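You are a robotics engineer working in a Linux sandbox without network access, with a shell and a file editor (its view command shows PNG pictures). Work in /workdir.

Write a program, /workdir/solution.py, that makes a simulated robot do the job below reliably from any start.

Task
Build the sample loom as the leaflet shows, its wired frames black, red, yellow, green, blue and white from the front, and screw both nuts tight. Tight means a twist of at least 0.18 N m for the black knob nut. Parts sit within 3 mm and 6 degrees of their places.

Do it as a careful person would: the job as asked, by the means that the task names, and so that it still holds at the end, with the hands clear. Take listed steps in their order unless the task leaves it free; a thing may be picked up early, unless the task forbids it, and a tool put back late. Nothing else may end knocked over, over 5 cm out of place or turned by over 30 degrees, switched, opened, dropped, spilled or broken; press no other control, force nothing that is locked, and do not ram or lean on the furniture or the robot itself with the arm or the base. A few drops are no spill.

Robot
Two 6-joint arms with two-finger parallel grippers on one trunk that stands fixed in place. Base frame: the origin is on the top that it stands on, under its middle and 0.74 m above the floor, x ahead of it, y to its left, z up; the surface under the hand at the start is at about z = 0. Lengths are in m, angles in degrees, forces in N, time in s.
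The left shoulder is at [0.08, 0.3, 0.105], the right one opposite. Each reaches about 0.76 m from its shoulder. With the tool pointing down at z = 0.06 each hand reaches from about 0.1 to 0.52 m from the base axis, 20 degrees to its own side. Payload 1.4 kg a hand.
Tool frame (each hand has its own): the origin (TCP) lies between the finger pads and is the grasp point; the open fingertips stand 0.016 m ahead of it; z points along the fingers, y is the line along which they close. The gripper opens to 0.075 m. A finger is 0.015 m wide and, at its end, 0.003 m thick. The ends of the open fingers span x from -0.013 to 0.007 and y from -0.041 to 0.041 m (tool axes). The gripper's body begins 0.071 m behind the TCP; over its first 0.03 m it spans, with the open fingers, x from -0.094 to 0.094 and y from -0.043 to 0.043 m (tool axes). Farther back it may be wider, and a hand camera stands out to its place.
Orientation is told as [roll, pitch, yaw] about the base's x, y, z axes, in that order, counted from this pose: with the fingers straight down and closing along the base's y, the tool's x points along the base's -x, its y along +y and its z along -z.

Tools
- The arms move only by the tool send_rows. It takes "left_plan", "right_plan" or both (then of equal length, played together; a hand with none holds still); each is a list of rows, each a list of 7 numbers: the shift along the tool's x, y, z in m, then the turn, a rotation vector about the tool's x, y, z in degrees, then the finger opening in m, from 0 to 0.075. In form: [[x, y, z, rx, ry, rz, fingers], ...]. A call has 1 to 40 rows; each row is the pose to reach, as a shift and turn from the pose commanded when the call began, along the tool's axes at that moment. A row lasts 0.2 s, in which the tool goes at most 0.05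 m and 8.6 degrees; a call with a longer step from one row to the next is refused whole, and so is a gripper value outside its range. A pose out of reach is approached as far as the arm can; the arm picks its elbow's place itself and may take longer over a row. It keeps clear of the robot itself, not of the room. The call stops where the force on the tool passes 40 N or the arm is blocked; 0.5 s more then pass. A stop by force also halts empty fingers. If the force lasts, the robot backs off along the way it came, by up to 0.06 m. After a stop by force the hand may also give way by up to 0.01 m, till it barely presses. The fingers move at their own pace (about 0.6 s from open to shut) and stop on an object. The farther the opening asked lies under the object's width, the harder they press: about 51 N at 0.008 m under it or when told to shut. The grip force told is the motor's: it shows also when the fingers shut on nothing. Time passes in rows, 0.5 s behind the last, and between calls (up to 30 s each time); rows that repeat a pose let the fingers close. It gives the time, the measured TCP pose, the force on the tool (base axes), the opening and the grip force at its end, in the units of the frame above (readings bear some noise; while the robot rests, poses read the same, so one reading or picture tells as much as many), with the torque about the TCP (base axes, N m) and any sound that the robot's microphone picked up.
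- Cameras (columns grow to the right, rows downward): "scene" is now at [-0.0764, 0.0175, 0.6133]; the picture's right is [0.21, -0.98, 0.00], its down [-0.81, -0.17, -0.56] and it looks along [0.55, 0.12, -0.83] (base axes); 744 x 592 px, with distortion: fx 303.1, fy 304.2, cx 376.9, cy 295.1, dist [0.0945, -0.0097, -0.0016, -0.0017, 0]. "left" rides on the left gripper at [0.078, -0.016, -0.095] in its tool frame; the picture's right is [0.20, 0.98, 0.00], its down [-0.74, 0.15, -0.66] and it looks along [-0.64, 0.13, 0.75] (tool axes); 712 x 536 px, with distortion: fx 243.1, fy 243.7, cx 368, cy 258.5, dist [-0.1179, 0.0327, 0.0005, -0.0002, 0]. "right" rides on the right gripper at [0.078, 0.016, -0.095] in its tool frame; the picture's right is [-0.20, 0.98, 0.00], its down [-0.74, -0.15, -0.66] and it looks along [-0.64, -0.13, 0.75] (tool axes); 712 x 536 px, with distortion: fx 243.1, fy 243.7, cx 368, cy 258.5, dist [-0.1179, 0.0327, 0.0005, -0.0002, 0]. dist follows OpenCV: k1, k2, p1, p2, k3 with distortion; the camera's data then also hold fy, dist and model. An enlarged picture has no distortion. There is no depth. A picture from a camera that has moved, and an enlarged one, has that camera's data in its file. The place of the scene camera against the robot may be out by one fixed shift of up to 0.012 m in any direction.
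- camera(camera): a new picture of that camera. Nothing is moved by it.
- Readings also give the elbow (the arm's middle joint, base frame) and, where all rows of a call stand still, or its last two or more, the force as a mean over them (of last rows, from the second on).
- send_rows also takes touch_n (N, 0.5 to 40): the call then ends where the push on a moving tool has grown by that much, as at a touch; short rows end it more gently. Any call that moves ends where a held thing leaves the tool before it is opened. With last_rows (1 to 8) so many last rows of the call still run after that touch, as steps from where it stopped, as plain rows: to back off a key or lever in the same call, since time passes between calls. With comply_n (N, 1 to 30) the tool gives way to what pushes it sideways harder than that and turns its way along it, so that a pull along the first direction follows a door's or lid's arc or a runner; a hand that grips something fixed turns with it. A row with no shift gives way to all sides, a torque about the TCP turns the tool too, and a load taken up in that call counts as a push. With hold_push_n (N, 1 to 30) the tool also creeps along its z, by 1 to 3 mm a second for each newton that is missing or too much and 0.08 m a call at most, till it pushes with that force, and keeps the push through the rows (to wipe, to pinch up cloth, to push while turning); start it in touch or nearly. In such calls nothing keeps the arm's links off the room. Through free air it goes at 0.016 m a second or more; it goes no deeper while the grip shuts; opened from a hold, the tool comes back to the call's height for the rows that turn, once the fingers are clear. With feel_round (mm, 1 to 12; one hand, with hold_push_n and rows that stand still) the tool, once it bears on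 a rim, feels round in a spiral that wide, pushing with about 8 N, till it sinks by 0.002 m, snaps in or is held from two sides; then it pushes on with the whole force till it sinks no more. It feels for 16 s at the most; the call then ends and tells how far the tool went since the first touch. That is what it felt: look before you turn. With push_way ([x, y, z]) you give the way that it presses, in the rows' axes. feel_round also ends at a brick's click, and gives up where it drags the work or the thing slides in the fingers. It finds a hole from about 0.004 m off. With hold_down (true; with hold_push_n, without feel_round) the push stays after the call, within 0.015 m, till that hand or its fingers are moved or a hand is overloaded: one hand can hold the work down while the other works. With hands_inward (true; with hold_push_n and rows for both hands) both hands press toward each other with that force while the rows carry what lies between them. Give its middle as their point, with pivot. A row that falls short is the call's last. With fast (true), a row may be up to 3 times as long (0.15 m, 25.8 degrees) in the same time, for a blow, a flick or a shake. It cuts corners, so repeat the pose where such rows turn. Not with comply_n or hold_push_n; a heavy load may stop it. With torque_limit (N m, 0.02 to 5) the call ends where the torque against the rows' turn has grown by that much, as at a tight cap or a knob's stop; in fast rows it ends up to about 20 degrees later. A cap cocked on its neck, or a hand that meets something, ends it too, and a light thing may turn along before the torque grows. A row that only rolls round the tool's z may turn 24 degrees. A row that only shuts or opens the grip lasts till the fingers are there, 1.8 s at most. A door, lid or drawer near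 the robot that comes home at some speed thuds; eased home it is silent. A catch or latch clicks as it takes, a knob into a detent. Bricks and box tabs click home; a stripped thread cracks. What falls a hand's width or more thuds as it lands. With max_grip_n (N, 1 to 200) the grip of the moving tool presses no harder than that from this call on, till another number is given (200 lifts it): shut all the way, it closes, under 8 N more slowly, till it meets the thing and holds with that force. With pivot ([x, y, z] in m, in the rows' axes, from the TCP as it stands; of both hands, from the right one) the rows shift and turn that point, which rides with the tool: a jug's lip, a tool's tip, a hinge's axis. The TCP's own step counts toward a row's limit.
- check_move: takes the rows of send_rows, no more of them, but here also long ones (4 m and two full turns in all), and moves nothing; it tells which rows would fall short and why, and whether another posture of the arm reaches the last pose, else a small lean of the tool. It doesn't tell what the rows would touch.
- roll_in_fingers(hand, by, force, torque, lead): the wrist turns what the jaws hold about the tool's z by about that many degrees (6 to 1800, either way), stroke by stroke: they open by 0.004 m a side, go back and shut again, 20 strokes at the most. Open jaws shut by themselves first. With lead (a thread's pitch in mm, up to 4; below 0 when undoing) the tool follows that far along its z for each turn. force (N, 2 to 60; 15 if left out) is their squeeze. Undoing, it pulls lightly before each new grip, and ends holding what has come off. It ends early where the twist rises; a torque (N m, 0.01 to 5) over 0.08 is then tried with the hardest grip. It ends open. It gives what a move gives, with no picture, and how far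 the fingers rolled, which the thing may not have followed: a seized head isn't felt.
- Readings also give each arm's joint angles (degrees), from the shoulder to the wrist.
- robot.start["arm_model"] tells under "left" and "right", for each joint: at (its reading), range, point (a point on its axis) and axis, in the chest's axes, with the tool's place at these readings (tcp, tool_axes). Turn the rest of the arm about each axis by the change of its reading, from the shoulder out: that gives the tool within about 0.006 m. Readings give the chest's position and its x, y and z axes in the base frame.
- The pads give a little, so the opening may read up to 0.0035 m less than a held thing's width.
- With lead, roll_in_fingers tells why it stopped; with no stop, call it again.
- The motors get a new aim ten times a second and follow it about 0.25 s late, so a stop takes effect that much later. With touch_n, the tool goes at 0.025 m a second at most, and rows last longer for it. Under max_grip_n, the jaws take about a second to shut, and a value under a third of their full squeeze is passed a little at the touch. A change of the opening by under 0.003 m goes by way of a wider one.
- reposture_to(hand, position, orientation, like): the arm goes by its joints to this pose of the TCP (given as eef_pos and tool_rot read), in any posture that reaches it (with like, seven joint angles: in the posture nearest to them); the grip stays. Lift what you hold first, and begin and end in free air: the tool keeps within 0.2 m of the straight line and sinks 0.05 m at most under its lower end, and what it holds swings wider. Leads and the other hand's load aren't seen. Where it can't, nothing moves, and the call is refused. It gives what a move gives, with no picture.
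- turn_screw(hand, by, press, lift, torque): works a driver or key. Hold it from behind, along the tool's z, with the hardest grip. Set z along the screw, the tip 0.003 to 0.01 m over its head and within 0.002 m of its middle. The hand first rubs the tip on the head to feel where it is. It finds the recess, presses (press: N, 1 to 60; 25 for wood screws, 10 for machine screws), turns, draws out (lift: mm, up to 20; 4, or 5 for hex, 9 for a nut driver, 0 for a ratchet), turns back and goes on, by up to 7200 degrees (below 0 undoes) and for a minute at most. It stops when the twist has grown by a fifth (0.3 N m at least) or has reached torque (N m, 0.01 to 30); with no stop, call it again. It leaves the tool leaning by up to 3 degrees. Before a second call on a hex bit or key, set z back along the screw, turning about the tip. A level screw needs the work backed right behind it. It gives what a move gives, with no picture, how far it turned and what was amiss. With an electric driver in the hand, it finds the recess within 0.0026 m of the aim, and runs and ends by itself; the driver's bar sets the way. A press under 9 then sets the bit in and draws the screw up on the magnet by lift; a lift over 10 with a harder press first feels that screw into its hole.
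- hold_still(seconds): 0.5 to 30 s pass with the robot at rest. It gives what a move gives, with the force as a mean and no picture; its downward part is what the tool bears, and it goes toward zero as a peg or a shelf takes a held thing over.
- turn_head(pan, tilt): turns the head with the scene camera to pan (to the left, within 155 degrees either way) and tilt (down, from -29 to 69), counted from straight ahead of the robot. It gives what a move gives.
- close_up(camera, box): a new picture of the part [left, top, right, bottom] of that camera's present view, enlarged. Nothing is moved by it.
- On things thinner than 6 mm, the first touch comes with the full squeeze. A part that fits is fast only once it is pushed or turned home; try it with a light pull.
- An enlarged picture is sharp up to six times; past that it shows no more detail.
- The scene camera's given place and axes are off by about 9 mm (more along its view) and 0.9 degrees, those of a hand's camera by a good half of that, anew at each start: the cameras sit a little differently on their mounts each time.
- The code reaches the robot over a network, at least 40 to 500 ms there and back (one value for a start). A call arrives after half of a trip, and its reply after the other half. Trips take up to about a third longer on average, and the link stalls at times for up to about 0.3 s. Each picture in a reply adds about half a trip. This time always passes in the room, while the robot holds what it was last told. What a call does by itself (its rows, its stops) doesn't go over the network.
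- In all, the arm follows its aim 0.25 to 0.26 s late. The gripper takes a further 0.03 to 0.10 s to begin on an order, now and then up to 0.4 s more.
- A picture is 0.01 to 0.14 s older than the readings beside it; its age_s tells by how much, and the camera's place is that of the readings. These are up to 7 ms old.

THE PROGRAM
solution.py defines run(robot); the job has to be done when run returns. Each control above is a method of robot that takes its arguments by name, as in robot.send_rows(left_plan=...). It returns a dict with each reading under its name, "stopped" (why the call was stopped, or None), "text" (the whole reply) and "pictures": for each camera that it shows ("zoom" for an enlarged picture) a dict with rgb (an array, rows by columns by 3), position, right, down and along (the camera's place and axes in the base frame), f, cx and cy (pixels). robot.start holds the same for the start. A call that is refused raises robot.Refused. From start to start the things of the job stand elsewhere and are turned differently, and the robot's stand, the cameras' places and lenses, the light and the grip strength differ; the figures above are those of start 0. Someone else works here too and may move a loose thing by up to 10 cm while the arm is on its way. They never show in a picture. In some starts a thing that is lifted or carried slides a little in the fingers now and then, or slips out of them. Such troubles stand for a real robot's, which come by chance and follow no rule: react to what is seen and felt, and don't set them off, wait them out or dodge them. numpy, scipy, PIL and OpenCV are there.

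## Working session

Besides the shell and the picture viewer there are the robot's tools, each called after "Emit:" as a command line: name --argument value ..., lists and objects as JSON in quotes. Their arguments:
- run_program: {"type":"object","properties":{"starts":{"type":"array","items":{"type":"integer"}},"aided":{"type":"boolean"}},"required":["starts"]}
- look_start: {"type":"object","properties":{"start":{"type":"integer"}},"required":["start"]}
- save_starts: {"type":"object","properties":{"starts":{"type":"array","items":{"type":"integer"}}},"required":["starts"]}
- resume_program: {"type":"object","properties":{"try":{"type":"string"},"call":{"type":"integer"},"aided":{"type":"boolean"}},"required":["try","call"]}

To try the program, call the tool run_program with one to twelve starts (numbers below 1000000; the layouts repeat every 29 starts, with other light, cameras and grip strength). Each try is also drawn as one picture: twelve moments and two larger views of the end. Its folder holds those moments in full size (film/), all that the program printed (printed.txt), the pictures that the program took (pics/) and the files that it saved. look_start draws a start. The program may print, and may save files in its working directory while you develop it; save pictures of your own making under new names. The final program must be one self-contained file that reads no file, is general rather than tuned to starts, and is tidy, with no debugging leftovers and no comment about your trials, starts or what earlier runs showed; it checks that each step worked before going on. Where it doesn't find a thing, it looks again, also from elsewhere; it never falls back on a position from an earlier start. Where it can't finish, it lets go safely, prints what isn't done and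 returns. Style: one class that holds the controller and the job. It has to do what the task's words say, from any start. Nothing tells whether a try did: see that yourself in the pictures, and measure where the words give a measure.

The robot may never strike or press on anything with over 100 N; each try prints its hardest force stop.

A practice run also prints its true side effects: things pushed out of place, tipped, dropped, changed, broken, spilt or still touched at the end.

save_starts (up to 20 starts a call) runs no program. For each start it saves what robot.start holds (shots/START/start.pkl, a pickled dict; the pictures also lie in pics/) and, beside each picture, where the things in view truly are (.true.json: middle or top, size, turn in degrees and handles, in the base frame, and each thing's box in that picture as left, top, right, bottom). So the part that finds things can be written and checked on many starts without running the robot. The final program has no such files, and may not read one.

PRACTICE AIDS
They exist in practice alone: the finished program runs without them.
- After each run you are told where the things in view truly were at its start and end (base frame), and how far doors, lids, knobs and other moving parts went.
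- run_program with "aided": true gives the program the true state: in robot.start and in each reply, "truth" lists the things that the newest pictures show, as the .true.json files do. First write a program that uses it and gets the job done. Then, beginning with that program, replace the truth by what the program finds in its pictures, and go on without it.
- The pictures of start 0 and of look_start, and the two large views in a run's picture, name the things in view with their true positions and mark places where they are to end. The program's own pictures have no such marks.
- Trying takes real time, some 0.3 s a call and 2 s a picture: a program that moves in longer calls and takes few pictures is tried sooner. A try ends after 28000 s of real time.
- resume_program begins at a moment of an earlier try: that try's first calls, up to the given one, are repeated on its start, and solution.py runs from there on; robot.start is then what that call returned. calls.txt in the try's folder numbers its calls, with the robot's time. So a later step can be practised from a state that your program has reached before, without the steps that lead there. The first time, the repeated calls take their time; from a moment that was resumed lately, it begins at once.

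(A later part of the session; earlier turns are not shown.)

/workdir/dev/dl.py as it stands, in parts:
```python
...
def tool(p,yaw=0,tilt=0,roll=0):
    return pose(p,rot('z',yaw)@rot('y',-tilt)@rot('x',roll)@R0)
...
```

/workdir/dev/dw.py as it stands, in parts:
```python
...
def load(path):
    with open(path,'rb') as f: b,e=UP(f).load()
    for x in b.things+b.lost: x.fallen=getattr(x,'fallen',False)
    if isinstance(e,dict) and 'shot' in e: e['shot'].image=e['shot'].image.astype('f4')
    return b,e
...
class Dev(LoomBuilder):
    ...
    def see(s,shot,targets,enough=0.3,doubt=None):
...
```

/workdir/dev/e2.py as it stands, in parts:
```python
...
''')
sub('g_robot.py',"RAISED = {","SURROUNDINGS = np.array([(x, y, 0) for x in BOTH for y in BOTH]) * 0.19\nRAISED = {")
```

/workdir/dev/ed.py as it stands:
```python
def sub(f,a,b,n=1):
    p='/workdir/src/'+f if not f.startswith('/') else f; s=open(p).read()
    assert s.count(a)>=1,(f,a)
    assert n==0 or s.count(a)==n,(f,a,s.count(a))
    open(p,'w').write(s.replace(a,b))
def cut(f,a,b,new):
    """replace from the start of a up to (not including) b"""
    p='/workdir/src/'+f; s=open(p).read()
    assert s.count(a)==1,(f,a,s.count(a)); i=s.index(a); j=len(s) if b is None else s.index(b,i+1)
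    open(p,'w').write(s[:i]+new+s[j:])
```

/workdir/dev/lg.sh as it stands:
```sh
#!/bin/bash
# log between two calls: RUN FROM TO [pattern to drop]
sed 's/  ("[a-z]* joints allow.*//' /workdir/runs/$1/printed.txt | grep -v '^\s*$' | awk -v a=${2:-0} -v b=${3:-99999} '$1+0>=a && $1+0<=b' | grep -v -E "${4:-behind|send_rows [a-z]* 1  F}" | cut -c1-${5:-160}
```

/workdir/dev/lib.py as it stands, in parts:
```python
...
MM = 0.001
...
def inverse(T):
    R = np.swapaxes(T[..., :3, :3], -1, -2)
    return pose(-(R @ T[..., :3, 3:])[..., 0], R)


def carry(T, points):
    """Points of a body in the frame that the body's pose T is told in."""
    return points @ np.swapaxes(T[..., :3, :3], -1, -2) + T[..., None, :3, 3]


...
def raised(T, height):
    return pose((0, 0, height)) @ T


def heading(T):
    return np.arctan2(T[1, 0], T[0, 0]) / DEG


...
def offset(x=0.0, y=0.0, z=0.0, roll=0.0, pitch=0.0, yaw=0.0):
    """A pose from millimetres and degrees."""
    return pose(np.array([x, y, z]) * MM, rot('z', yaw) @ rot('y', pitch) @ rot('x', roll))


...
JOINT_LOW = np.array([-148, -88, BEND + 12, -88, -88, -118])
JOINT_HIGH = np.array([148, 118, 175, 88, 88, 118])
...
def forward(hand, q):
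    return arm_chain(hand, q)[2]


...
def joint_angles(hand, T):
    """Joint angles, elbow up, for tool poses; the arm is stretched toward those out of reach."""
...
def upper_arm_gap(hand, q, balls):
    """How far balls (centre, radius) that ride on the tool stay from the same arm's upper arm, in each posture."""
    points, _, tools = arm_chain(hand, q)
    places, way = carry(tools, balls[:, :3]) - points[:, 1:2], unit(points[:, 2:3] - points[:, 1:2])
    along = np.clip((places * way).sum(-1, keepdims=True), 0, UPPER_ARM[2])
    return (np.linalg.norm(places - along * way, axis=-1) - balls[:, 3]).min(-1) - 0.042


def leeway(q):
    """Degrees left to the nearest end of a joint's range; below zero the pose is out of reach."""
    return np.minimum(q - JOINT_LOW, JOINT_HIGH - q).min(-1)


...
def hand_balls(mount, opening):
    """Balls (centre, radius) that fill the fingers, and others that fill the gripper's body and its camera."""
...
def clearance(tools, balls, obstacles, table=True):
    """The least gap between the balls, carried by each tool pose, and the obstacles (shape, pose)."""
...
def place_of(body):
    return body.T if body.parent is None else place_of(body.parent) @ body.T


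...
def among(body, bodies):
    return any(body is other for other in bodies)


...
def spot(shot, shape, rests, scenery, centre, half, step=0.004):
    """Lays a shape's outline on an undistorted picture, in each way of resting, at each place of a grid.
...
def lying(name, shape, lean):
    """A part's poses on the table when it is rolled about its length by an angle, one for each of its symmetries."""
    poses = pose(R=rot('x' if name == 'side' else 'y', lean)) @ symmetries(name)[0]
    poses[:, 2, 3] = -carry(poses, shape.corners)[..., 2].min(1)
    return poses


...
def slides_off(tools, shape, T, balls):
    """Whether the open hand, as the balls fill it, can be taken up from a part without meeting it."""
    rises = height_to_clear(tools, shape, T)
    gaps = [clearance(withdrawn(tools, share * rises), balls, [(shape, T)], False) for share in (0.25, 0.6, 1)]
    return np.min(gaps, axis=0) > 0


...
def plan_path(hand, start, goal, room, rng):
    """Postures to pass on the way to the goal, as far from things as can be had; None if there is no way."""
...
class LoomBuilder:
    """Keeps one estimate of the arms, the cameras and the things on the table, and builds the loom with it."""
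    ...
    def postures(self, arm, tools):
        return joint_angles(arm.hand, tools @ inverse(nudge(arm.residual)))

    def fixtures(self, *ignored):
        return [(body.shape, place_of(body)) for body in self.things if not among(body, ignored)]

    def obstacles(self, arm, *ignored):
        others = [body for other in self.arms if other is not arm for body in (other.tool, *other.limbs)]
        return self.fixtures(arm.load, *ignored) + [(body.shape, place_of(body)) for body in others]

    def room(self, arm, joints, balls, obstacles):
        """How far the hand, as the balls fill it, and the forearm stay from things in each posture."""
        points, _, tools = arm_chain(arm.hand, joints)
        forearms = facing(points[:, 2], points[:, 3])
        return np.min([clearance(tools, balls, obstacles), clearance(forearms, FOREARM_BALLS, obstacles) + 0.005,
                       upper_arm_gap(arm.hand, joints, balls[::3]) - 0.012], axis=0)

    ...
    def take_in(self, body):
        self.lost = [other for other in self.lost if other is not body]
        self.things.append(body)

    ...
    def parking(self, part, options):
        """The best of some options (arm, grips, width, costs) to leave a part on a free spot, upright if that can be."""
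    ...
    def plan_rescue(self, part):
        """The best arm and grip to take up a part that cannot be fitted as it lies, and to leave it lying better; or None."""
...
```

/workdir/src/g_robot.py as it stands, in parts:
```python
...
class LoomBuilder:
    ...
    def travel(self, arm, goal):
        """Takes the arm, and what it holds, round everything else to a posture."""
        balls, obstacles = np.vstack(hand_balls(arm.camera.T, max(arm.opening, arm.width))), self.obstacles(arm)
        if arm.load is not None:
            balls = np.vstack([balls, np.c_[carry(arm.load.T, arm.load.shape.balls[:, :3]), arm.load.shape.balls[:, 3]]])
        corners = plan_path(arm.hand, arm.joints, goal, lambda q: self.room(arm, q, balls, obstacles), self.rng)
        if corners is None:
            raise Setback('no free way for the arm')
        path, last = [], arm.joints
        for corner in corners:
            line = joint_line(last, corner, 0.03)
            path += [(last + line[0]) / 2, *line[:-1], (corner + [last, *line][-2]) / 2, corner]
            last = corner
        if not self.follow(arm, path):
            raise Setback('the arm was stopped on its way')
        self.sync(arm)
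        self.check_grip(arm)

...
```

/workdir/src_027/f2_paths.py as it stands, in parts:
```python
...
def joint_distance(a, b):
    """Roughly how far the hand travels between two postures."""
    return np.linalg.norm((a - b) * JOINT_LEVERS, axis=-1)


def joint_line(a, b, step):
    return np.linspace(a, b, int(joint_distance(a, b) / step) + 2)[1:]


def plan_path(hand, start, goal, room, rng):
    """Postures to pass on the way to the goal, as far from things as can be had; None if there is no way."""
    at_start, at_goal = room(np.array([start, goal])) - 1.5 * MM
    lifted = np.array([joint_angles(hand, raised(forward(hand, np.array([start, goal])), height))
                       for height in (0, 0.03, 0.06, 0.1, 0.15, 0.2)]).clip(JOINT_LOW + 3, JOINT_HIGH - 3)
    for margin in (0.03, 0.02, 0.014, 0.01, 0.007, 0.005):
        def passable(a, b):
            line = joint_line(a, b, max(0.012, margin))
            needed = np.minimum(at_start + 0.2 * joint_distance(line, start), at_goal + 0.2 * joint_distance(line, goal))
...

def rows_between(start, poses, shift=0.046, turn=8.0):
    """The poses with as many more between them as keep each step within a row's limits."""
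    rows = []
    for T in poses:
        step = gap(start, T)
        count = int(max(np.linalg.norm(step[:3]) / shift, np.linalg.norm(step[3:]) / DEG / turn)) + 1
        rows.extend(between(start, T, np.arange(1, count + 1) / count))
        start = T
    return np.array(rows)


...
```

View /workdir/dev/a.png

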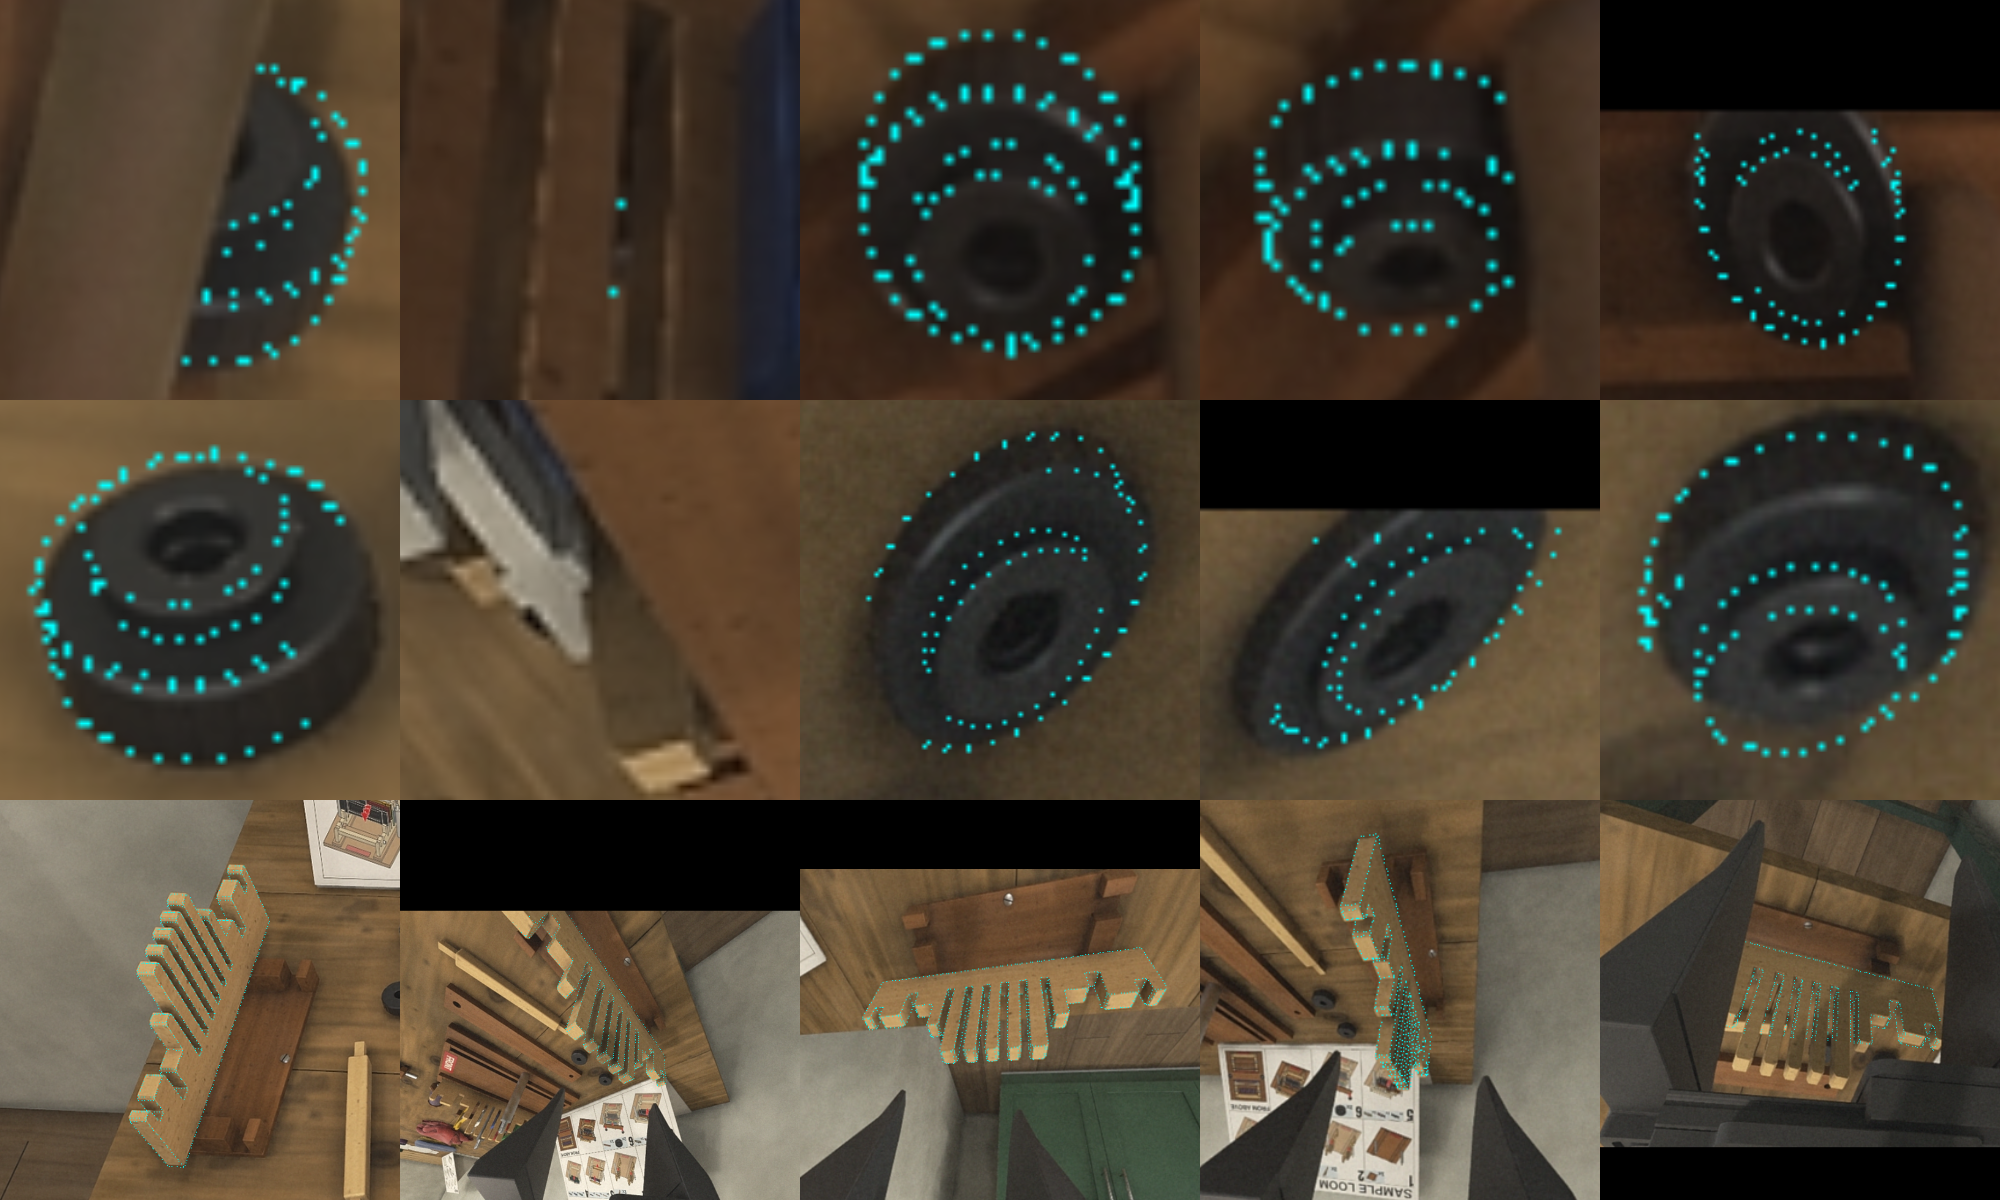

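```bash
cd /workdir/runs; python3 - <<'E'
import glob,re,collections,numpy as np
sc=collections.defaultdict(lambda:[[],[],[]])
for f in glob.glob('02[3-8]*/printed.txt'):
    cur=None
    for l in open(f):
        w=l.split()
        if len(w)>3 and w[2]=='PICK': cur=w[3]; k=0
        elif cur and len(w)>7 and w[2]=='see' and w[4]==cur and w[6]=='score':
            s=float(w[7]); 
            if 'wide' in w: s=max(s,float(w[w.index('wide')+1]))
            sc[cur][k].append(s); k+=1
            if k==3: cur=None
for n,v in sc.items(): print(n,len(v[0]),*[np.r_[np.sort(x)[:4],np.median(x)].round(2) for x in v])
E
cd /workdir; dev/lg.sh 028_start20 50 66 'behind|base\+' 200; dev/lg.sh 028_start20 198 216 'behind|base\+|\. ' 200 | head -20
```

```text
side 66 [0.35 0.39 0.42 0.43 0.51] [0.41 0.43 0.45 0.46 0.55] [0.42 0.45 0.47 0.48 0.56]
warp 23 [0.45 0.46 0.47 0.47 0.51] [0.44 0.44 0.46 0.46 0.51] [0.43 0.46 0.46 0.46 0.5 ]
cloth 31 [0.47 0.47 0.48 0.5  0.54] [0.46 0.46 0.47 0.47 0.53] [0.46 0.47 0.48 0.49 0.55]
bar 46 [0.59 0.6  0.6  0.61 0.69] [0.53 0.55 0.55 0.56 0.65] [0.46 0.48 0.48 0.49 0.6 ]
white 26 [0.57 0.57 0.57 0.58 0.61] [0.46 0.54 0.56 0.57 0.61] [0.5  0.51 0.53 0.56 0.6 ]
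blue 20 [0.53 0.54 0.62 0.63 0.66] [0.55 0.58 0.59 0.61 0.66] [0.6  0.63 0.63 0.67 0.7 ]
green 19 [0.49 0.54 0.54 0.55 0.59] [0.5  0.53 0.53 0.56 0.58] [0.52 0.55 0.56 0.56 0.61]
yellow 17 [0.56 0.56 0.57 0.58 0.63] [0.58 0.59 0.59 0.61 0.64] [0.59 0.6  0.61 0.62 0.67]
red 17 [0.53 0.54 0.54 0.57 0.66] [0.56 0.57 0.57 0.6  0.66] [0.58 0.59 0.61 0.64 0.69]
black 18 [0.48 0.48 0.49 0.51 0.64] [0.47 0.51 0.52 0.54 0.66] [0.46 0.54 0.58 0.59 0.67]
rail 24 [0.51 0.52 0.55 0.56 0.62] [0.47 0.55 0.56 0.56 0.61] [0.5  0.53 0.54 0.55 0.66]
nut 37 [0.13 0.38 0.4  0.48 0.55] [0.43 0.49 0.5  0.52 0.64] [0.45 0.5  0.58 0.6  0.77]
  50  123.4 TRACED side True [426.52 260.26   4.16] up [-0.   -0.95  0.32] [0.85 0.85 0.85 0.85] cpu 28
  50  123.4 PICK side left cost 1.6 RESCUE grip [-104.65  -10.39   66.09] [ 0.    0.82 -0.58] [ 1. -0.  0.] w 39 lift [ 0.  0. 30.]
  51  155.3    . send_rows left 16  F [0.2, 0.4, 0.6] M [0.06, -0.01, 0.01] w 0.0629 0.1 
  52  156.1    . reposture_to left   F [-0.5, 0.2, 1.1] M [0.0, 0.01, -0.03] w 0.0629 0.0 
  53  156.1   see left side OK score 0.79 sup 0.79 n 940  [-0.4 1.1 0.8 | 0.01 0.19 0.39] cpu 0.6
  54  157.5    . send_rows left 1  F [0.2, -0.1, 0.0] M [0.01, -0.01, 0.03] w 0.0629 0.1 
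  55  158.3    . send_rows left 1  F [1.6, 0.1, 1.4] M [-0.01, 0.02, 0.01] w 0.0629 0.1 
  55  158.3   settled [-0.3 1.4 -0.0 | -0.14 -0.29 -0.01]
  56  160.3    . send_rows left 7  F [-0.6, -0.7, 0.6] M [0.01, -0.02, 0.0] w 0.0629 0.1 
  57  160.3   see left side OK score 0.77 sup 0.77 n 872  [-0.0 0.2 0.5 | -0.01 -0.04 0.05] cpu 0.1
  58  161.3    . send_rows left 1  F [0.0, -0.2, 0.8] M [-0.02, 0.01, 0.0] w 0.0629 0.1 
  58  161.3   settled [-0.9 0.4 -0.1 | 0.23 -0.00 0.46]
  59  162.4    . send_rows left 1 {'max_grip_n': 200} F [0.2, 1.2, 1.9] M [-0.08, -0.04, 0.03] w 0.038 54.8 
  60  164.2    . send_rows left 6  F [0.2, 0.5, -2.6] M [0.01, 0.1, 0.0] w 0.038 54.8 
  61  164.2   see left side OK score 0.75 sup 0.75 n 854  [0.1 -1.7 -0.2 | -0.18 0.12 -0.50] cpu 0.4
  61  164.2 SETBACK side no free way for the arm
  61  164.2 SETBACK in recover no free way for the arm
  62  189.0    . send_rows left 28  F [-2.7, 0.4, -2.0] M [0.01, -0.16, 0.0] w 0.038 54.9 
  63  191.4    . send_rows left 9  F [0.3, -0.2, -0.5] M [-0.04, -0.06, 0.01] w 0.038 55.3 
  64  192.2    . reposture_to left   F [0.3, -0.2, -1.8] M [-0.04, -0.1, -0.01] w 0.038 55.2 
  65  192.2   see left side OK score 0.74 sup 0.74 n 854  [-0.0 -0.3 -0.1 | 0.09 0.04 -0.17] cpu 0.2
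  66  192.2   see left base OK score 0.74 sup 0.75 n 734  [1.5 -1.2 2.7 | -0.63 0.01 0.17] cpu 0.1
  66  192.2   see left side OK score 0.74 sup 0.74 n 854  [-0.0 0.0 -0.0 | 0.00 0.01 0.00] cpu 0.1
 198  503.0 TRACED side True [381.39 369.97  37.61] up [-0.01  0.96 -0.27] [0.86 0.26 0.24 0.23] cpu 30
 201  538.3   see left side OK score 0.86 sup 0.86 n 908  [-0.6 2.1 -0.3 | -0.02 -0.27 -0.58] cpu 0.4
 201  538.3   settled [0.9 -1.7 0.6 | -0.22 0.17 0.40]
 203  540.8   see left side OK score 0.79 sup 0.85 n 848  [-0.0 1.1 -0.1 | 1.48 0.17 -0.53] cpu 0.2
 210  546.3   settled [-0.2 6.8 -3.7 | 1.29 -0.77 -0.20]
 213  549.2   see left side OK score 0.78 sup 0.82 n 866  [-1.4 4.3 0.5 | 0.14 1.33 0.20] cpu 0.1
 213  549.2 SETBACK side no free way for the arm
 213  549.2 SETBACK in recover no free way for the arm
 213  549.2 SETBACK in recover no free way for the arm
 213  549.2 SETBACK in recover no free way for the arm
 213  549.2 SETBACK in recover no free way for the arm
 213  549.2 SETBACK in recover no free way for the arm
 213  549.2 SETBACK in recover no free way for the arm
 213  549.2 SETBACK in recover no free way for the arm
 213  549.2 SETBACK in recover no free way for the arm
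 213  549.2 SETBACK in recover no free way for the arm
 213  549.2 SETBACK in recover no free way for the arm
 213  549.2 SETBACK in recover no free way for the arm
 213  549.2 SETBACK in recover no free way for the arm
 213  549.2 SETBACK in recover no free way for the arm
```

```bash
cd /workdir/dev; cat > u14.py <<'E'
from dw import *
np.set_printoptions(precision=1,suppress=True,linewidth=200)
b,e=load(glob.glob('/workdir/runs/%s/dbg/%s_*'%(sys.argv[1],sys.argv[2]))[-1]); b.rng=np.random.default_rng(1)
LoomBuilder.see(b,e['shot'],e['targets'],e['enough'],e.get('doubt'))
job=b.job; arm,part=job.arm,job.part
print('joints',arm.joints,'part',place_of(part)[:3,3]*1000,place_of(part)[2,:3])
for rep in range(3):
    t0=time.time(); way=b.parking(part,[(arm,inverse(part.T)[None],job.width,np.zeros(1))])
    goal=b.postures(arm,raised(way.spot,0.035)@inverse(part.T))
    hb=np.vstack(hand_balls(arm.camera.T,max(arm.opening,arm.width))); lb=np.c_[carry(arm.load.T,arm.load.shape.balls[:,:3]),arm.load.shape.balls[:,3]]
    balls=np.vstack([hb,lb]); ob=b.obstacles(arm)
    print('spot',way.spot[:3,3]*1000,way.spot[2,:3],heading(way.spot),'cost',way.cost,'goal',goal,'t',time.time()-t0)
    for name,q in(('start',arm.joints),('goal',goal)):
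        q=q[None]; T=forward(arm.hand,q)
        print('  ',name,b.room(arm,q,balls,ob)*1000,'hand',clearance(T,hb,ob)*1000,'load',clearance(T,lb,ob)*1000,'upper',upper_arm_gap(arm.hand,q,balls[::3])*1000)
    t0=time.time(); print('  path',plan_path(arm.hand,arm.joints,goal,lambda q:b.room(arm,q,balls,ob),b.rng),time.time()-t0)
for h in (0.01,0.02,0.04,0.08,0.12):
    q=b.postures(arm,raised(arm.tool.T,h))[None]; T=forward(arm.hand,q); print(h,q,leeway(q),b.room(arm,q,balls,ob)*1000,'upper',upper_arm_gap(arm.hand,q,balls[::3])*1000)
E
python3 u14.py 028_start20 0213;  python3 u14.py 028_start20 0061; cd ..; dev/lg.sh 028_start20 199 213 'behind|base\+' 200 | head -20
```

```text
joints [-18.8  48.9  69.1  77.7  38.8 -67.9] part [377.7 367.8  57.4] [-0.   1.  -0.3]
spot [365.3  34.3  16.1] [-0. -0.  1.] -10.723763708134381 cost 0.0002492287975567544 goal [-18.7  38.7  67.3  57.9 -62.6 -73.2] t 0.37478065490722656
   start [12.4] hand [24.1] load [12.4] upper [121.]
   goal [34.9] hand [52.5] load [34.9] upper [191.2]
  path None 6.395574331283569
spot [365.3  34.3  16.1] [-0. -0.  1.] -2.723743673026068 cost 0.0002492287975567544 goal [-17.4  30.1  82.4  40.2 -60.1 -60.3] t 0.4058394432067871
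   start [12.4] hand [24.1] load [12.4] upper [121.]
   goal [34.9] hand [55.3] load [34.9] upper [207.]
  path None 6.784841775894165
spot [365.3  34.3  16.1] [-0. -0.  1.] -2.723743673026054 cost 0.0002492287975567544 goal [-17.4  30.1  82.4  40.2 -60.1 -60.3] t 0.3763773441314697
   start [12.4] hand [24.1] load [12.4] upper [121.]
   goal [34.9] hand [55.3] load [34.9] upper [207.]
  path None 6.517296075820923
0.01 [[-18.8  48.3  67.9  79.5  38.8 -67.9]] [8.5] [19.4] upper [115.]
0.02 [[-18.8  47.7  66.6  81.4  38.8 -67.9]] [6.6] [28.3] upper [109.1]
0.04 [[-18.8  46.9  63.4  85.4  38.8 -67.9]] [2.6] [47.4] upper [97.3]
0.08 [[-18.8  46.4  55.2  94.1  38.8 -67.9]] [-6.1] [61.5] upper [73.5]
0.12 [[-18.8  48.4  42.4 104.8  38.8 -67.9]] [-16.8] [35.7] upper [47.7]
joints [  1.4  -2.3 119.5  62.3 -16.3 -81.2] part [422.4 260.4  30.3] [-0.  -0.9  0.3]
spot [366.7  36.3  16.1] [0. 0. 1.] 169.54847753464725 cost 0.0001191329816603673 goal [-14.4  42.7  72.6  58.5 -55.1  97.8] t 0.34651660919189453
   start [7.8] hand [31.2] load [7.8] upper [146.1]
   goal [35.1] hand [48.1] load [35.1] upper [189.8]
  path [array([  1.4,  -3.4, 113.7,  69.3, -16.3, -81.2]), array([ -9.2,   1.5,  76.3,  85.8, -53. ,  37.3]), array([-14.4,  42.7,  72.6,  58.5, -55.1,  97.8])] 2.192453622817993
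spot [366.7  36.3  16.1] [0. 0. 1.] 169.54847753464725 cost 0.0001191329816603673 goal [-14.4  42.7  72.6  58.5 -55.1  97.8] t 0.34522318840026855
   start [7.8] hand [31.2] load [7.8] upper [146.1]
   goal [35.1] hand [48.1] load [35.1] upper [189.8]
  path None 10.186628103256226
spot [366.7  36.3  16.1] [0. 0. 1.] 169.54847753464725 cost 0.0001191329816603673 goal [-14.4  42.7  72.6  58.5 -55.1  97.8] t 0.34340572357177734
   start [7.8] hand [31.2] load [7.8] upper [146.1]
   goal [35.1] hand [48.1] load [35.1] upper [189.8]
  path None 11.02703046798706
0.01 [[  1.4  -2.8 117.7  64.6 -16.3 -81.2]] [23.4] [15.] upper [146.6]
0.02 [[  1.4  -3.2 115.7  67.  -16.3 -81.2]] [21.] [20.3] upper [147.3]
0.04 [[  1.4  -3.7 111.6  71.6 -16.3 -81.2]] [16.4] [30.5] upper [148.8]
0.08 [[  1.4  -3.6 102.5  80.7 -16.3 -81.2]] [7.3] [45.8] upper [151.3]
0.12 [[  1.4  -2.2  91.9  89.8 -16.3 -81.2]] [-1.8] [69.2] upper [150.5]
 199  537.5    . send_rows left 20  F [-0.6, 0.5, 0.1] M [0.0, 0.01, -0.01] w 0.0629 0.0 
 200  538.3    . reposture_to left   F [-1.9, 0.1, -0.3] M [-0.02, 0.02, 0.0] w 0.0629 0.1 
 201  538.3   see left side OK score 0.86 sup 0.86 n 908  [-0.6 2.1 -0.3 | -0.02 -0.27 -0.58] cpu 0.4
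 201  538.3   settled [0.9 -1.7 0.6 | -0.22 0.17 0.40]
 202  540.8    . send_rows left 7  F [-0.2, -0.5, 1.7] M [-0.01, 0.08, 0.07] w 0.0629 0.0 
 203  540.8   see left side OK score 0.79 sup 0.85 n 848  [-0.0 1.1 -0.1 | 1.48 0.17 -0.53] cpu 0.2
 204  541.7    . send_rows left 1  F [-0.9, -0.4, 4.1] M [0.01, 0.11, 0.05] w 0.0629 0.1 
 205  542.5    . send_rows left 1  F [-1.0, -2.3, 3.8] M [0.06, 0.12, 0.13] w 0.0629 0.1 
 206  543.3    . send_rows left 1  F [-2.3, -3.1, 4.9] M [0.02, 0.19, 0.12] w 0.0629 0.1 
 207  544.0    . send_rows left 1  F [-2.2, -3.4, 6.0] M [0.04, 0.16, 0.15] w 0.0629 0.0 
 208  544.8    . send_rows left 1  F [-1.5, -4.0, 6.7] M [0.05, 0.19, 0.11] w 0.0629 0.1 
 209  545.5    . send_rows left 1  F [-2.0, -3.0, 5.6] M [0.04, 0.14, 0.09] w 0.0629 0.0 
 210  546.3    . send_rows left 1  F [-1.4, -2.8, 5.8] M [0.03, 0.15, 0.17] w 0.0629 0.1 
 210  546.3   settled [-0.2 6.8 -3.7 | 1.29 -0.77 -0.20]
 211  547.4    . send_rows left 1 {'max_grip_n': 200} F [0.2, -3.2, 4.1] M [0.01, 0.11, 0.11] w 0.0377 55.3 
 212  549.2    . send_rows left 6  F [0.5, -0.3, -2.3] M [-0.04, -0.18, -0.04] w 0.0377 55.2 
 213  549.2   see left side OK score 0.78 sup 0.82 n 866  [-1.4 4.3 0.5 | 0.14 1.33 0.20] cpu 0.1
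 213  549.2 SETBACK side no free way for the arm
 213  549.2 SETBACK in recover no free way for the arm
 213  549.2 SETBACK in recover no free way for the arm
```

```bash
cd /workdir/dev; cat > /tmp/e.py <<'E'
import sys; sys.path.insert(0,'/workdir/dev')
from ed import *
cut('f2_paths.py','def plan_path','def rows_between','''def short_path(start, goal, vias, passable, detour, rng):
    """The shortest free way to the goal over one or two of the postures given; or None."""
    lengths = (joint_distance(start, vias)[:, None] + joint_distance(vias[:, None], vias) + joint_distance(vias, goal)
               + rng.uniform(0.02, 0.12, (len(vias), len(vias))) * (1 - np.eye(len(vias))))
    leaves, arrives, tries = {}, {}, 0
    for i, j in zip(*np.unravel_index(np.argsort(lengths, axis=None), lengths.shape)):
        if i not in leaves:
            leaves[i] = passable(start, vias[i])
        if leaves[i] and j not in arrives:
            arrives[j] = passable(vias[j], goal)
        if leaves[i] and arrives[j]:
            if i == j or passable(vias[i], vias[j]):
                return [vias[i], goal] if i == j else [vias[i], vias[j], goal]
            tries += 1
        if tries > 60 or lengths[i, j] > joint_distance(start, goal) + detour:
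            break
    return None


def winding_path(start, goal, vias, passable):
    """Grows ways from both ends toward the postures given until two of them meet, and cuts their corners; or None."""
    def nearest(ways, posture):
        return ways[joint_distance(np.array([way[-1] for way in ways]), posture).argmin()]

    outward, inward = [[start]], [[goal]]
    for via, (ways, others) in itertools.product(vias, ((outward, inward), (inward, outward))):
        way = nearest(ways, via)
        step = joint_line(way[-1], via, 0.08)[0]
        if passable(way[-1], step):
            ways.append(way + [step])
            other = nearest(others, step)
            if passable(step, other[-1]):
                rest, path = (ways[-1] + other[::-1])[::1 if ways is outward else -1], []
                while len(rest) > 1:
                    rest = rest[next((k for k in range(len(rest) - 1, 1, -1) if passable(rest[0], rest[k])), 1):]
                    path.append(rest[0])
                return path
    return None


def plan_path(hand, start, goal, room, rng):
    """Postures to pass on the way to the goal, as far from things as can be had; None if there is no way."""
    at_start, at_goal = room(np.array([start, goal])) - 1.5 * MM
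    lifted = np.array([joint_angles(hand, raised(forward(hand, np.array([start, goal])), height))
                       for height in (0, 0.03, 0.06, 0.1, 0.15, 0.2)]).clip(JOINT_LOW + 3, JOINT_HIGH - 3)

    def passable(a, b):
        line = joint_line(a, b, max(0.012, margin))
        needed = np.minimum(at_start + 0.2 * joint_distance(line, start), at_goal + 0.2 * joint_distance(line, goal))
        return (room(line) >= np.minimum(needed, margin)).all()

    def vias(count, scatter):
        first, last = np.moveaxis(rng.choice(lifted, count), 1, 0)
        middles = first + (last - first) * rng.uniform(-0.3, 1.3, (count, 1)).clip(0, 1)
        found = np.vstack([*lifted[1:], middles + rng.standard_normal((count, 6)) * rng.uniform(2, scatter, (count, 1))])
        found = found[(leeway(found) > 1) & (forward(hand, found)[:, 0, 3] < 0.66)]
        return found[room(found) >= np.minimum(margin, max(at_start, at_goal) + 0.005)]

    for margin in (0.03, 0.02, 0.014, 0.01, 0.007, 0.005):
        path = [goal] if passable(start, goal) else short_path(start, goal, vias(240, 20), passable, 0.012 / margin, rng)
        if path is None and margin < 0.015:
            path = winding_path(start, goal, vias(600, 45), passable)
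        if path:
            return path
    return None


''')
sub('g_robot.py','''        if corners is None:
            raise''','''        if corners is None:
            arm.shunned.append(goal)
            raise''')
E
python3 /tmp/e.py && python3 build.py && python3 u14.py 028_start20 0213 | grep path;  python3 u14.py 028_start20 0061 | grep path
```

```text
  path [array([-21.5,   6.9,  63.9,  68.9,  22.9, -52.7]), array([-31.7,  25.3,  35.4,  74.8, -18.8, -70.3]), array([-18.7,  38.7,  67.3,  57.9, -62.6, -73.2])] 3.6398580074310303
  path [array([ -2.2,  27.6,  64.6,  76.3,  -1.2, -60.5]), array([-14.3,  10. ,  65.1,  66.6, -12.8, -56.1]), array([-13.2,  10.8,  68.5,  56.7, -44. , -45.1]), array([-16.4,  23. ,  94.4,  25.8, -56.3, -49.1])] 3.729525327682495
  path [array([ -9.8,  22.7,  70.1,  64.6,   0.4, -84.4]), array([ -5.4,   7.2,  71.3,  32.7, -34.7, -67. ]), array([-17.4,  30.1,  82.4,  40.2, -60.1, -60.3])] 3.7054269313812256
  path [array([  1.4,  -3.4, 113.7,  69.3, -16.3, -81.2]), array([ -9.2,   1.5,  76.3,  85.8, -53. ,  37.3]), array([-14.4,  42.7,  72.6,  58.5, -55.1,  97.8])] 1.9377508163452148
  path [array([  1.4,  -1.6,  90.1,  85. , -16.3, -81.2]), array([-18.2,  -1.9,  61.1,  68.5, -51.6,  40.2]), array([-24.5,  22.5,  58.2,  69.1, -52.3,  69.9]), array([-14.4,  42.7,  72.6,  58.5, -55.1,  97.8])] 5.2148520946502686
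  path [array([  1.4,  -1.6,  90.1,  85. , -16.3, -81.2]), array([-11.6,  21.5,  58.4,  61.2, -33.1,  23.3]), array([-22.1,  33.1,  60.4,  42.2, -50. ,  92.8]), array([-14.4,  42.7,  72.6,  58.5, -55.1,  97.8])] 5.047589063644409
```

```bash
cd /workdir/dev; cat > u15.py <<'E'
from dw import *
from multiprocessing import Pool
np.set_printoptions(precision=1,suppress=True,linewidth=200)
state,name=sys.argv[1:3]
def one(a):
    x,y,yaw=a
    b,e=load('/workdir/runs/'+state); b.rng=np.random.default_rng(1)
    part=[t for t in b.things+b.lost if t.name==name and not t.seated][0]
    if not among(part,b.things): b.take_in(part)
    T=offset(x,y,yaw=yaw)@lying(name,part.shape,90)[0]; T[:2,3]-=(T[:3,:3]@((part.shape.low+part.shape.high)/2))[:2]
    part.T,part.parent,part.fallen=T,None,True
    if clearance(T[None],part.shape.balls,b.fixtures(part),False)[0]<0.005: return '   .  '
    lib.LEANS=((0,0),)
    j=b.plan_rescue(part)
    return '  --  ' if j is None else '%s%4.1f '%(j.arm.hand[0],j.cost)
P=eval(sys.argv[3]); Y=range(0,360,30)
with Pool(2) as p:
    print('top toward ',*['%5d '%y for y in Y])
    for x,y in P: print('%4d %4d  '%(x,y),*p.map(one,[(x,y,yaw+(90 if name=='side' else 0)) for yaw in Y]),flush=True)
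E
time OMP_NUM_THREADS=1 OPENBLAS_NUM_THREADS=1 python3 u15.py 028_start18/state_s6_10.pkl white "[(174,68),(170,-60),(200,-200),(250,-300),(300,-400),(420,-380),(200,170),(250,260),(330,260)]"
```

```text
top toward      0     30     60     90    120    150    180    210    240    270    300    330 
 174   68   r 6.2  l 2.8     .      .      .      .   r 2.1     .      .      .      .     --  
 170  -60     --     --   l 2.6     .      .   r 8.9  l 2.8  r 1.9     .      .      .   r 2.0 
 200 -200     --   r 4.9  r 2.7  r 2.3  r 1.8  r 2.0  r 6.1    --     --   r 3.0  r 1.9  r 5.3 
 250 -300     --     --     --   r 2.0  r 2.0  r 5.0    --   r10.4  r 1.8  r 1.8  r 2.0  r 2.6 
 300 -400   r 3.7  r 3.0  r 3.9  r 2.2  r 2.3  r 4.9  r 4.7  r 1.9  r 2.0  r 2.5  r 3.4  r 3.9 
 420 -380     --     --   r 8.0  r 5.4  r 5.1  r 2.0  r 2.1  r 2.0  r 2.0  r 3.2    --     --  
 200  170     --      .      .      .      .      .      .      .      .      .      .      .  
 250  260      .      .      .      .      .      .      .      .      .      .      .      .  
 330  260      .      .      .      .      .      .      .      .      .      .      .      .  
real	0m22.415s
user	0m41.353s
sys	0m0.215s
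```

```bash
cd /workdir/dev; cat > u16.py <<'E'
from dw import *
np.set_printoptions(precision=2,suppress=True,linewidth=200)
for n in sys.argv[2:]:
  b,e=load(glob.glob('/workdir/runs/%s/dbg/%s_*'%(sys.argv[1],n))[-1]); b.rng=np.random.default_rng(1)
  LoomBuilder.see(b,e['shot'],e['targets'],e['enough'],e.get('doubt'))
  job=b.job; arm,part=job.arm,job.part
  print(inverse(part.T)[:3])
  for l in LEANS:
    lib.LEANS=(l,); way=b.parking(part,[(arm,inverse(part.T)[None],job.width,np.zeros(1))])
    print(l,way and way.cost)
  T=lying(part.name,part.shape,0)[0]; tools=(T@inverse(part.T))[None]
  for ex in (0.009,0.012):
    f,h=hand_balls(arm.camera.T,job.width+ex); print(clearance(tools,f,[])*1000,clearance(tools,h,[])*1000,slides_off(tools,part.shape,T,np.vstack([f,h])))
E
python3 u16.py 028_start18 1151 1288; cd ..; dev/lg.sh 028_start18 563 568 'behind|base\+' 300
```

```text
[[-0.61  0.5   0.61 -0.01]
 [ 0.35  0.87 -0.36  0.  ]
 [-0.71 -0.   -0.7   0.01]]
(0, 0) 0.8814165291558357
(90, 3) None
(-90, 3) None
(180, 6) None
[4.52] [11.45] [ True]
[4.52] [11.45] [ True]
[[-0.59  0.34  0.73 -0.01]
 [ 0.21  0.94 -0.27  0.  ]
 [-0.78 -0.   -0.63  0.01]]
(0, 0) None
(90, 3) 4.05948373026204
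(-90, 3) 4.249794727702996
(180, 6) None
[0.77] [-6.75] [ True]
[0.77] [-6.75] [ True]
 563 1261.7    . send_rows left 5  F [-0.4, -0.2, 0.3] M [-0.02, -0.05, -0.03] w 0.038 0.1 
 563 1261.7 SETDOWN white [206.08 112.53   5.  ] up [1. 0. 0.] yaw -57
 563 1261.7 PICK white left cost 10.6  grip [ 7.79 -0.   78.28] [-0.87  0.   -0.5 ] [-0. -1.  0.] w 22 lift [ 0.  0. 30.]
 564 1269.8    . send_rows left 34  F [0.5, 2.2, 0.0] M [0.02, -0.01, -0.02] w 0.0281 0.1 
 565 1271.5    . send_rows left 8  F [0.2, 1.0, 0.1] M [-0.02, -0.03, -0.01] w 0.0281 0.0  ('left hand out of reach, approached as far as the arm can', "row 4 (row 4: the arm would meet the robot's body; short by 0.01 m and 3.0 degrees)")
 566 1272.6    . reposture_to left   F [0.0, 0.0, 0.1] M [-0.03, -0.02, -0.01] w 0.0281 0.1 
 567 1273.8    . reposture_to right   F [-0.3, -0.1, 0.1] M [-0.01, 0.04, 0.01] w 0.0746 0.0 
 567 1273.8 SETBACK white the arm was stopped on its way
 567 1273.8 MARK s6_13
 567 1273.8 PICK white right cost 2.2 RESCUE grip [12.65 -0.   83.15] [-0.83  0.   -0.55] [0. 1. 0.] w 22 lift [ 0.  0. 30.]
 568 1283.5    . send_rows left 39  F [-1.5, 0.3, -1.4] M [0.0, 0.04, -0.01] w 0.0281 0.0 
```

```bash
cd /workdir; dev/lg.sh 028_start18 457 486 'behind|base\+|reposture' 170 | grep -v 'send_rows.* 1  F'; dev/lg.sh 028_start18 568 584 'behind|base\+|reposture' 170 | grep -v 'send_rows.* 1  F'
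```

```text
 457 1011.3 TRACED white True [443.38  50.49 100.58] up [-0.95 -0.02 -0.31] [0.64 0.37 0.35 0.31] cpu 18
 457 1011.3 PICK white left cost 9.2 RESCUE grip [-10.89  -0.    66.37] [0.7  0.   0.71] [-0.  1. -0.] w 22 lift [ 0.  0. 30.]
 458 1036.2    . send_rows left 28  F [-0.4, -0.6, -0.1] M [0.04, 0.01, 0.02] w 0.0281 0.0 
 460 1037.3   see left white OK score 0.57 sup 0.57 n 634  [0.7 -0.0 0.8 | -0.30 -0.14 0.00] cpu 0.4
 460 1037.3   settled [-1.5 1.3 -2.0 | 0.37 0.30 -0.20]
 461 1040.7    . send_rows left 8  F [1.5, -1.5, 0.6] M [0.01, 0.0, -0.02] w 0.0281 0.2 
 462 1040.7   see left white OK score 0.60 sup 0.60 n 624  [-0.4 -0.2 -0.5 | -0.01 0.01 -0.05] cpu 0.1
 463 1042.5   settled [-0.6 -0.9 0.6 | -0.06 -0.34 0.10]
 464 1043.8    . send_rows left 1 {'max_grip_n': 200} F [0.1, 0.9, -0.2] M [0.02, -0.04, -0.04] w 0.0208 54.7 
 465 1046.1    . send_rows left 7  F [-2.9, 1.3, -1.3] M [-0.01, -0.02, 0.0] w 0.0208 54.7 
 466 1046.1   see left white OK score 0.53 sup 0.53 n 613  [-0.3 0.4 0.1 | 0.08 0.10 -0.10] cpu 0.3
 467 1056.1    . send_rows left 38  F [-0.3, 0.3, 0.4] M [0.04, -0.03, -0.02] w 0.0208 55.0 
 468 1057.4    . send_rows left 2  F [0.1, -0.4, 1.0] M [0.03, 0.02, 0.01] w 0.0208 55.0 
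 470 1058.5   see left white OK score 0.72 sup 0.72 n 616  [0.0 -0.1 -0.0 | -0.09 0.02 -0.04] cpu 0.1
 471 1058.5   see left white OK score 0.71 sup 0.71 n 622  [-0.0 0.0 -0.0 | 0.01 -0.01 -0.00] cpu 0.1
 472 1058.5   see scene white OK score 0.67 sup 0.68 n 314  [0.5 -1.4 -1.9 | 0.03 0.21 0.17] cpu 0.1
 473 1062.0    . send_rows left 3  F [-0.4, -0.6, 0.8] M [0.01, 0.04, 0.0] w 0.0208 55.5 
 473 1062.0   settled [-0.1 1.8 0.5 | 0.35 -0.14 0.37]
 474 1064.4    . send_rows left 8  F [1.9, 1.1, 5.9] M [0.4, 0.11, -0.17] w 0.0208 55.0 
 476 1067.8    . send_rows left 4  F [-0.2, 0.3, -1.1] M [-0.04, -0.01, -0.01] w 0.0376 0.1 
 476 1067.8 SETDOWN white [174.92  69.98   5.  ] up [-1.  0.  0.] yaw -146
 476 1067.8 PICK white left cost 4.7 RESCUE grip [-11.96  30.6   31.  ] [ 0.98  0.2  -0.  ] [-0. -0. -1.] w 62 lift [ 0.  0. 30.]
 477 1075.4    . send_rows left 24  F [0.6, -0.2, 0.7] M [0.01, 0.04, -0.04] w 0.0677 0.0 
 479 1076.5   see left white OK score 0.77 sup 0.77 n 507  [-2.0 0.6 0.3 | -0.45 -0.52 0.05] cpu 0.2
 479 1076.5   settled [0.7 0.3 -1.9 | 0.30 0.29 -0.08]
 480 1079.1    . send_rows left 5  F [0.4, -0.3, 0.7] M [0.03, -0.02, 0.0] w 0.0677 0.0 
 481 1079.1   see left white OK score 0.75 sup 0.76 n 504  [0.5 -0.0 1.4 | 0.31 -0.03 0.03] cpu 0.1
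 482 1080.8   settled [-0.3 -0.5 0.2 | -0.08 -0.07 -0.26]
 483 1082.6    . send_rows left 1 {'max_grip_n': 200} F [-0.8, 1.2, 2.9] M [-0.01, 0.0, 0.04] w 0.0611 54.7 
 484 1085.6    . send_rows left 6  F [-0.2, 0.0, 0.4] M [0.02, -0.01, 0.03] w 0.0 42.2 STOP stopped in row 6 (left hand): the held thing left the tool; the commanded pose
 486 1087.7 SETBACK white it slipped out of the fingers
 568 1283.5    . send_rows left 39  F [-1.5, 0.3, -1.4] M [0.0, 0.04, -0.01] w 0.0281 0.0 
 569 1289.4    . send_rows left 25  F [0.6, -2.0, -2.0] M [0.0, 0.06, -0.04] w 0.0281 0.1 
 571 1299.7    . send_rows right 40  F [0.8, 0.8, 0.3] M [-0.04, -0.01, -0.01] w 0.0455 0.1 
 572 1304.2    . send_rows right 18  F [0.5, -0.2, 0.1] M [0.0, 0.02, 0.02] w 0.0455 0.0 
 574 1305.4   see right white OK score 0.68 sup 0.69 n 591  [7.1 5.2 1.4 | -0.04 0.24 -1.07] cpu 0.3
 575 1307.3   settled [-1.6 1.7 -1.1 | 0.02 -0.41 -0.38]
 576 1309.0    . send_rows right 4  F [0.2, -0.9, 0.3] M [-0.03, -0.06, 0.01] w 0.0455 0.0 
 577 1309.0   see right white OK score 0.72 sup 0.72 n 507  [0.2 -0.1 -0.3 | -0.16 -0.07 0.00] cpu 0.1
 578 1310.7   settled [-0.4 0.4 0.2 | -0.06 0.05 -0.11]
 579 1312.4    . send_rows right 1 {'max_grip_n': 200} F [-0.2, -1.7, 1.1] M [-0.01, 0.03, 0.02] w 0.0208 55.2 
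 580 1314.5    . send_rows right 6  F [1.1, -0.5, -1.0] M [0.02, -0.01, 0.0] w 0.0208 55.0 
 581 1314.5   see right white OK score 0.67 sup 0.67 n 503  [0.9 0.4 0.4 | 0.29 -0.17 0.05] cpu 0.3
 582 1322.3    . send_rows right 36  F [-0.4, -1.8, -0.8] M [-0.02, -0.02, -0.06] w 0.0 41.2 STOP stopped in row 13 (right hand): the held thing left the tool; the comman
 584 1324.4 SETBACK white it slipped out of the fingers
```

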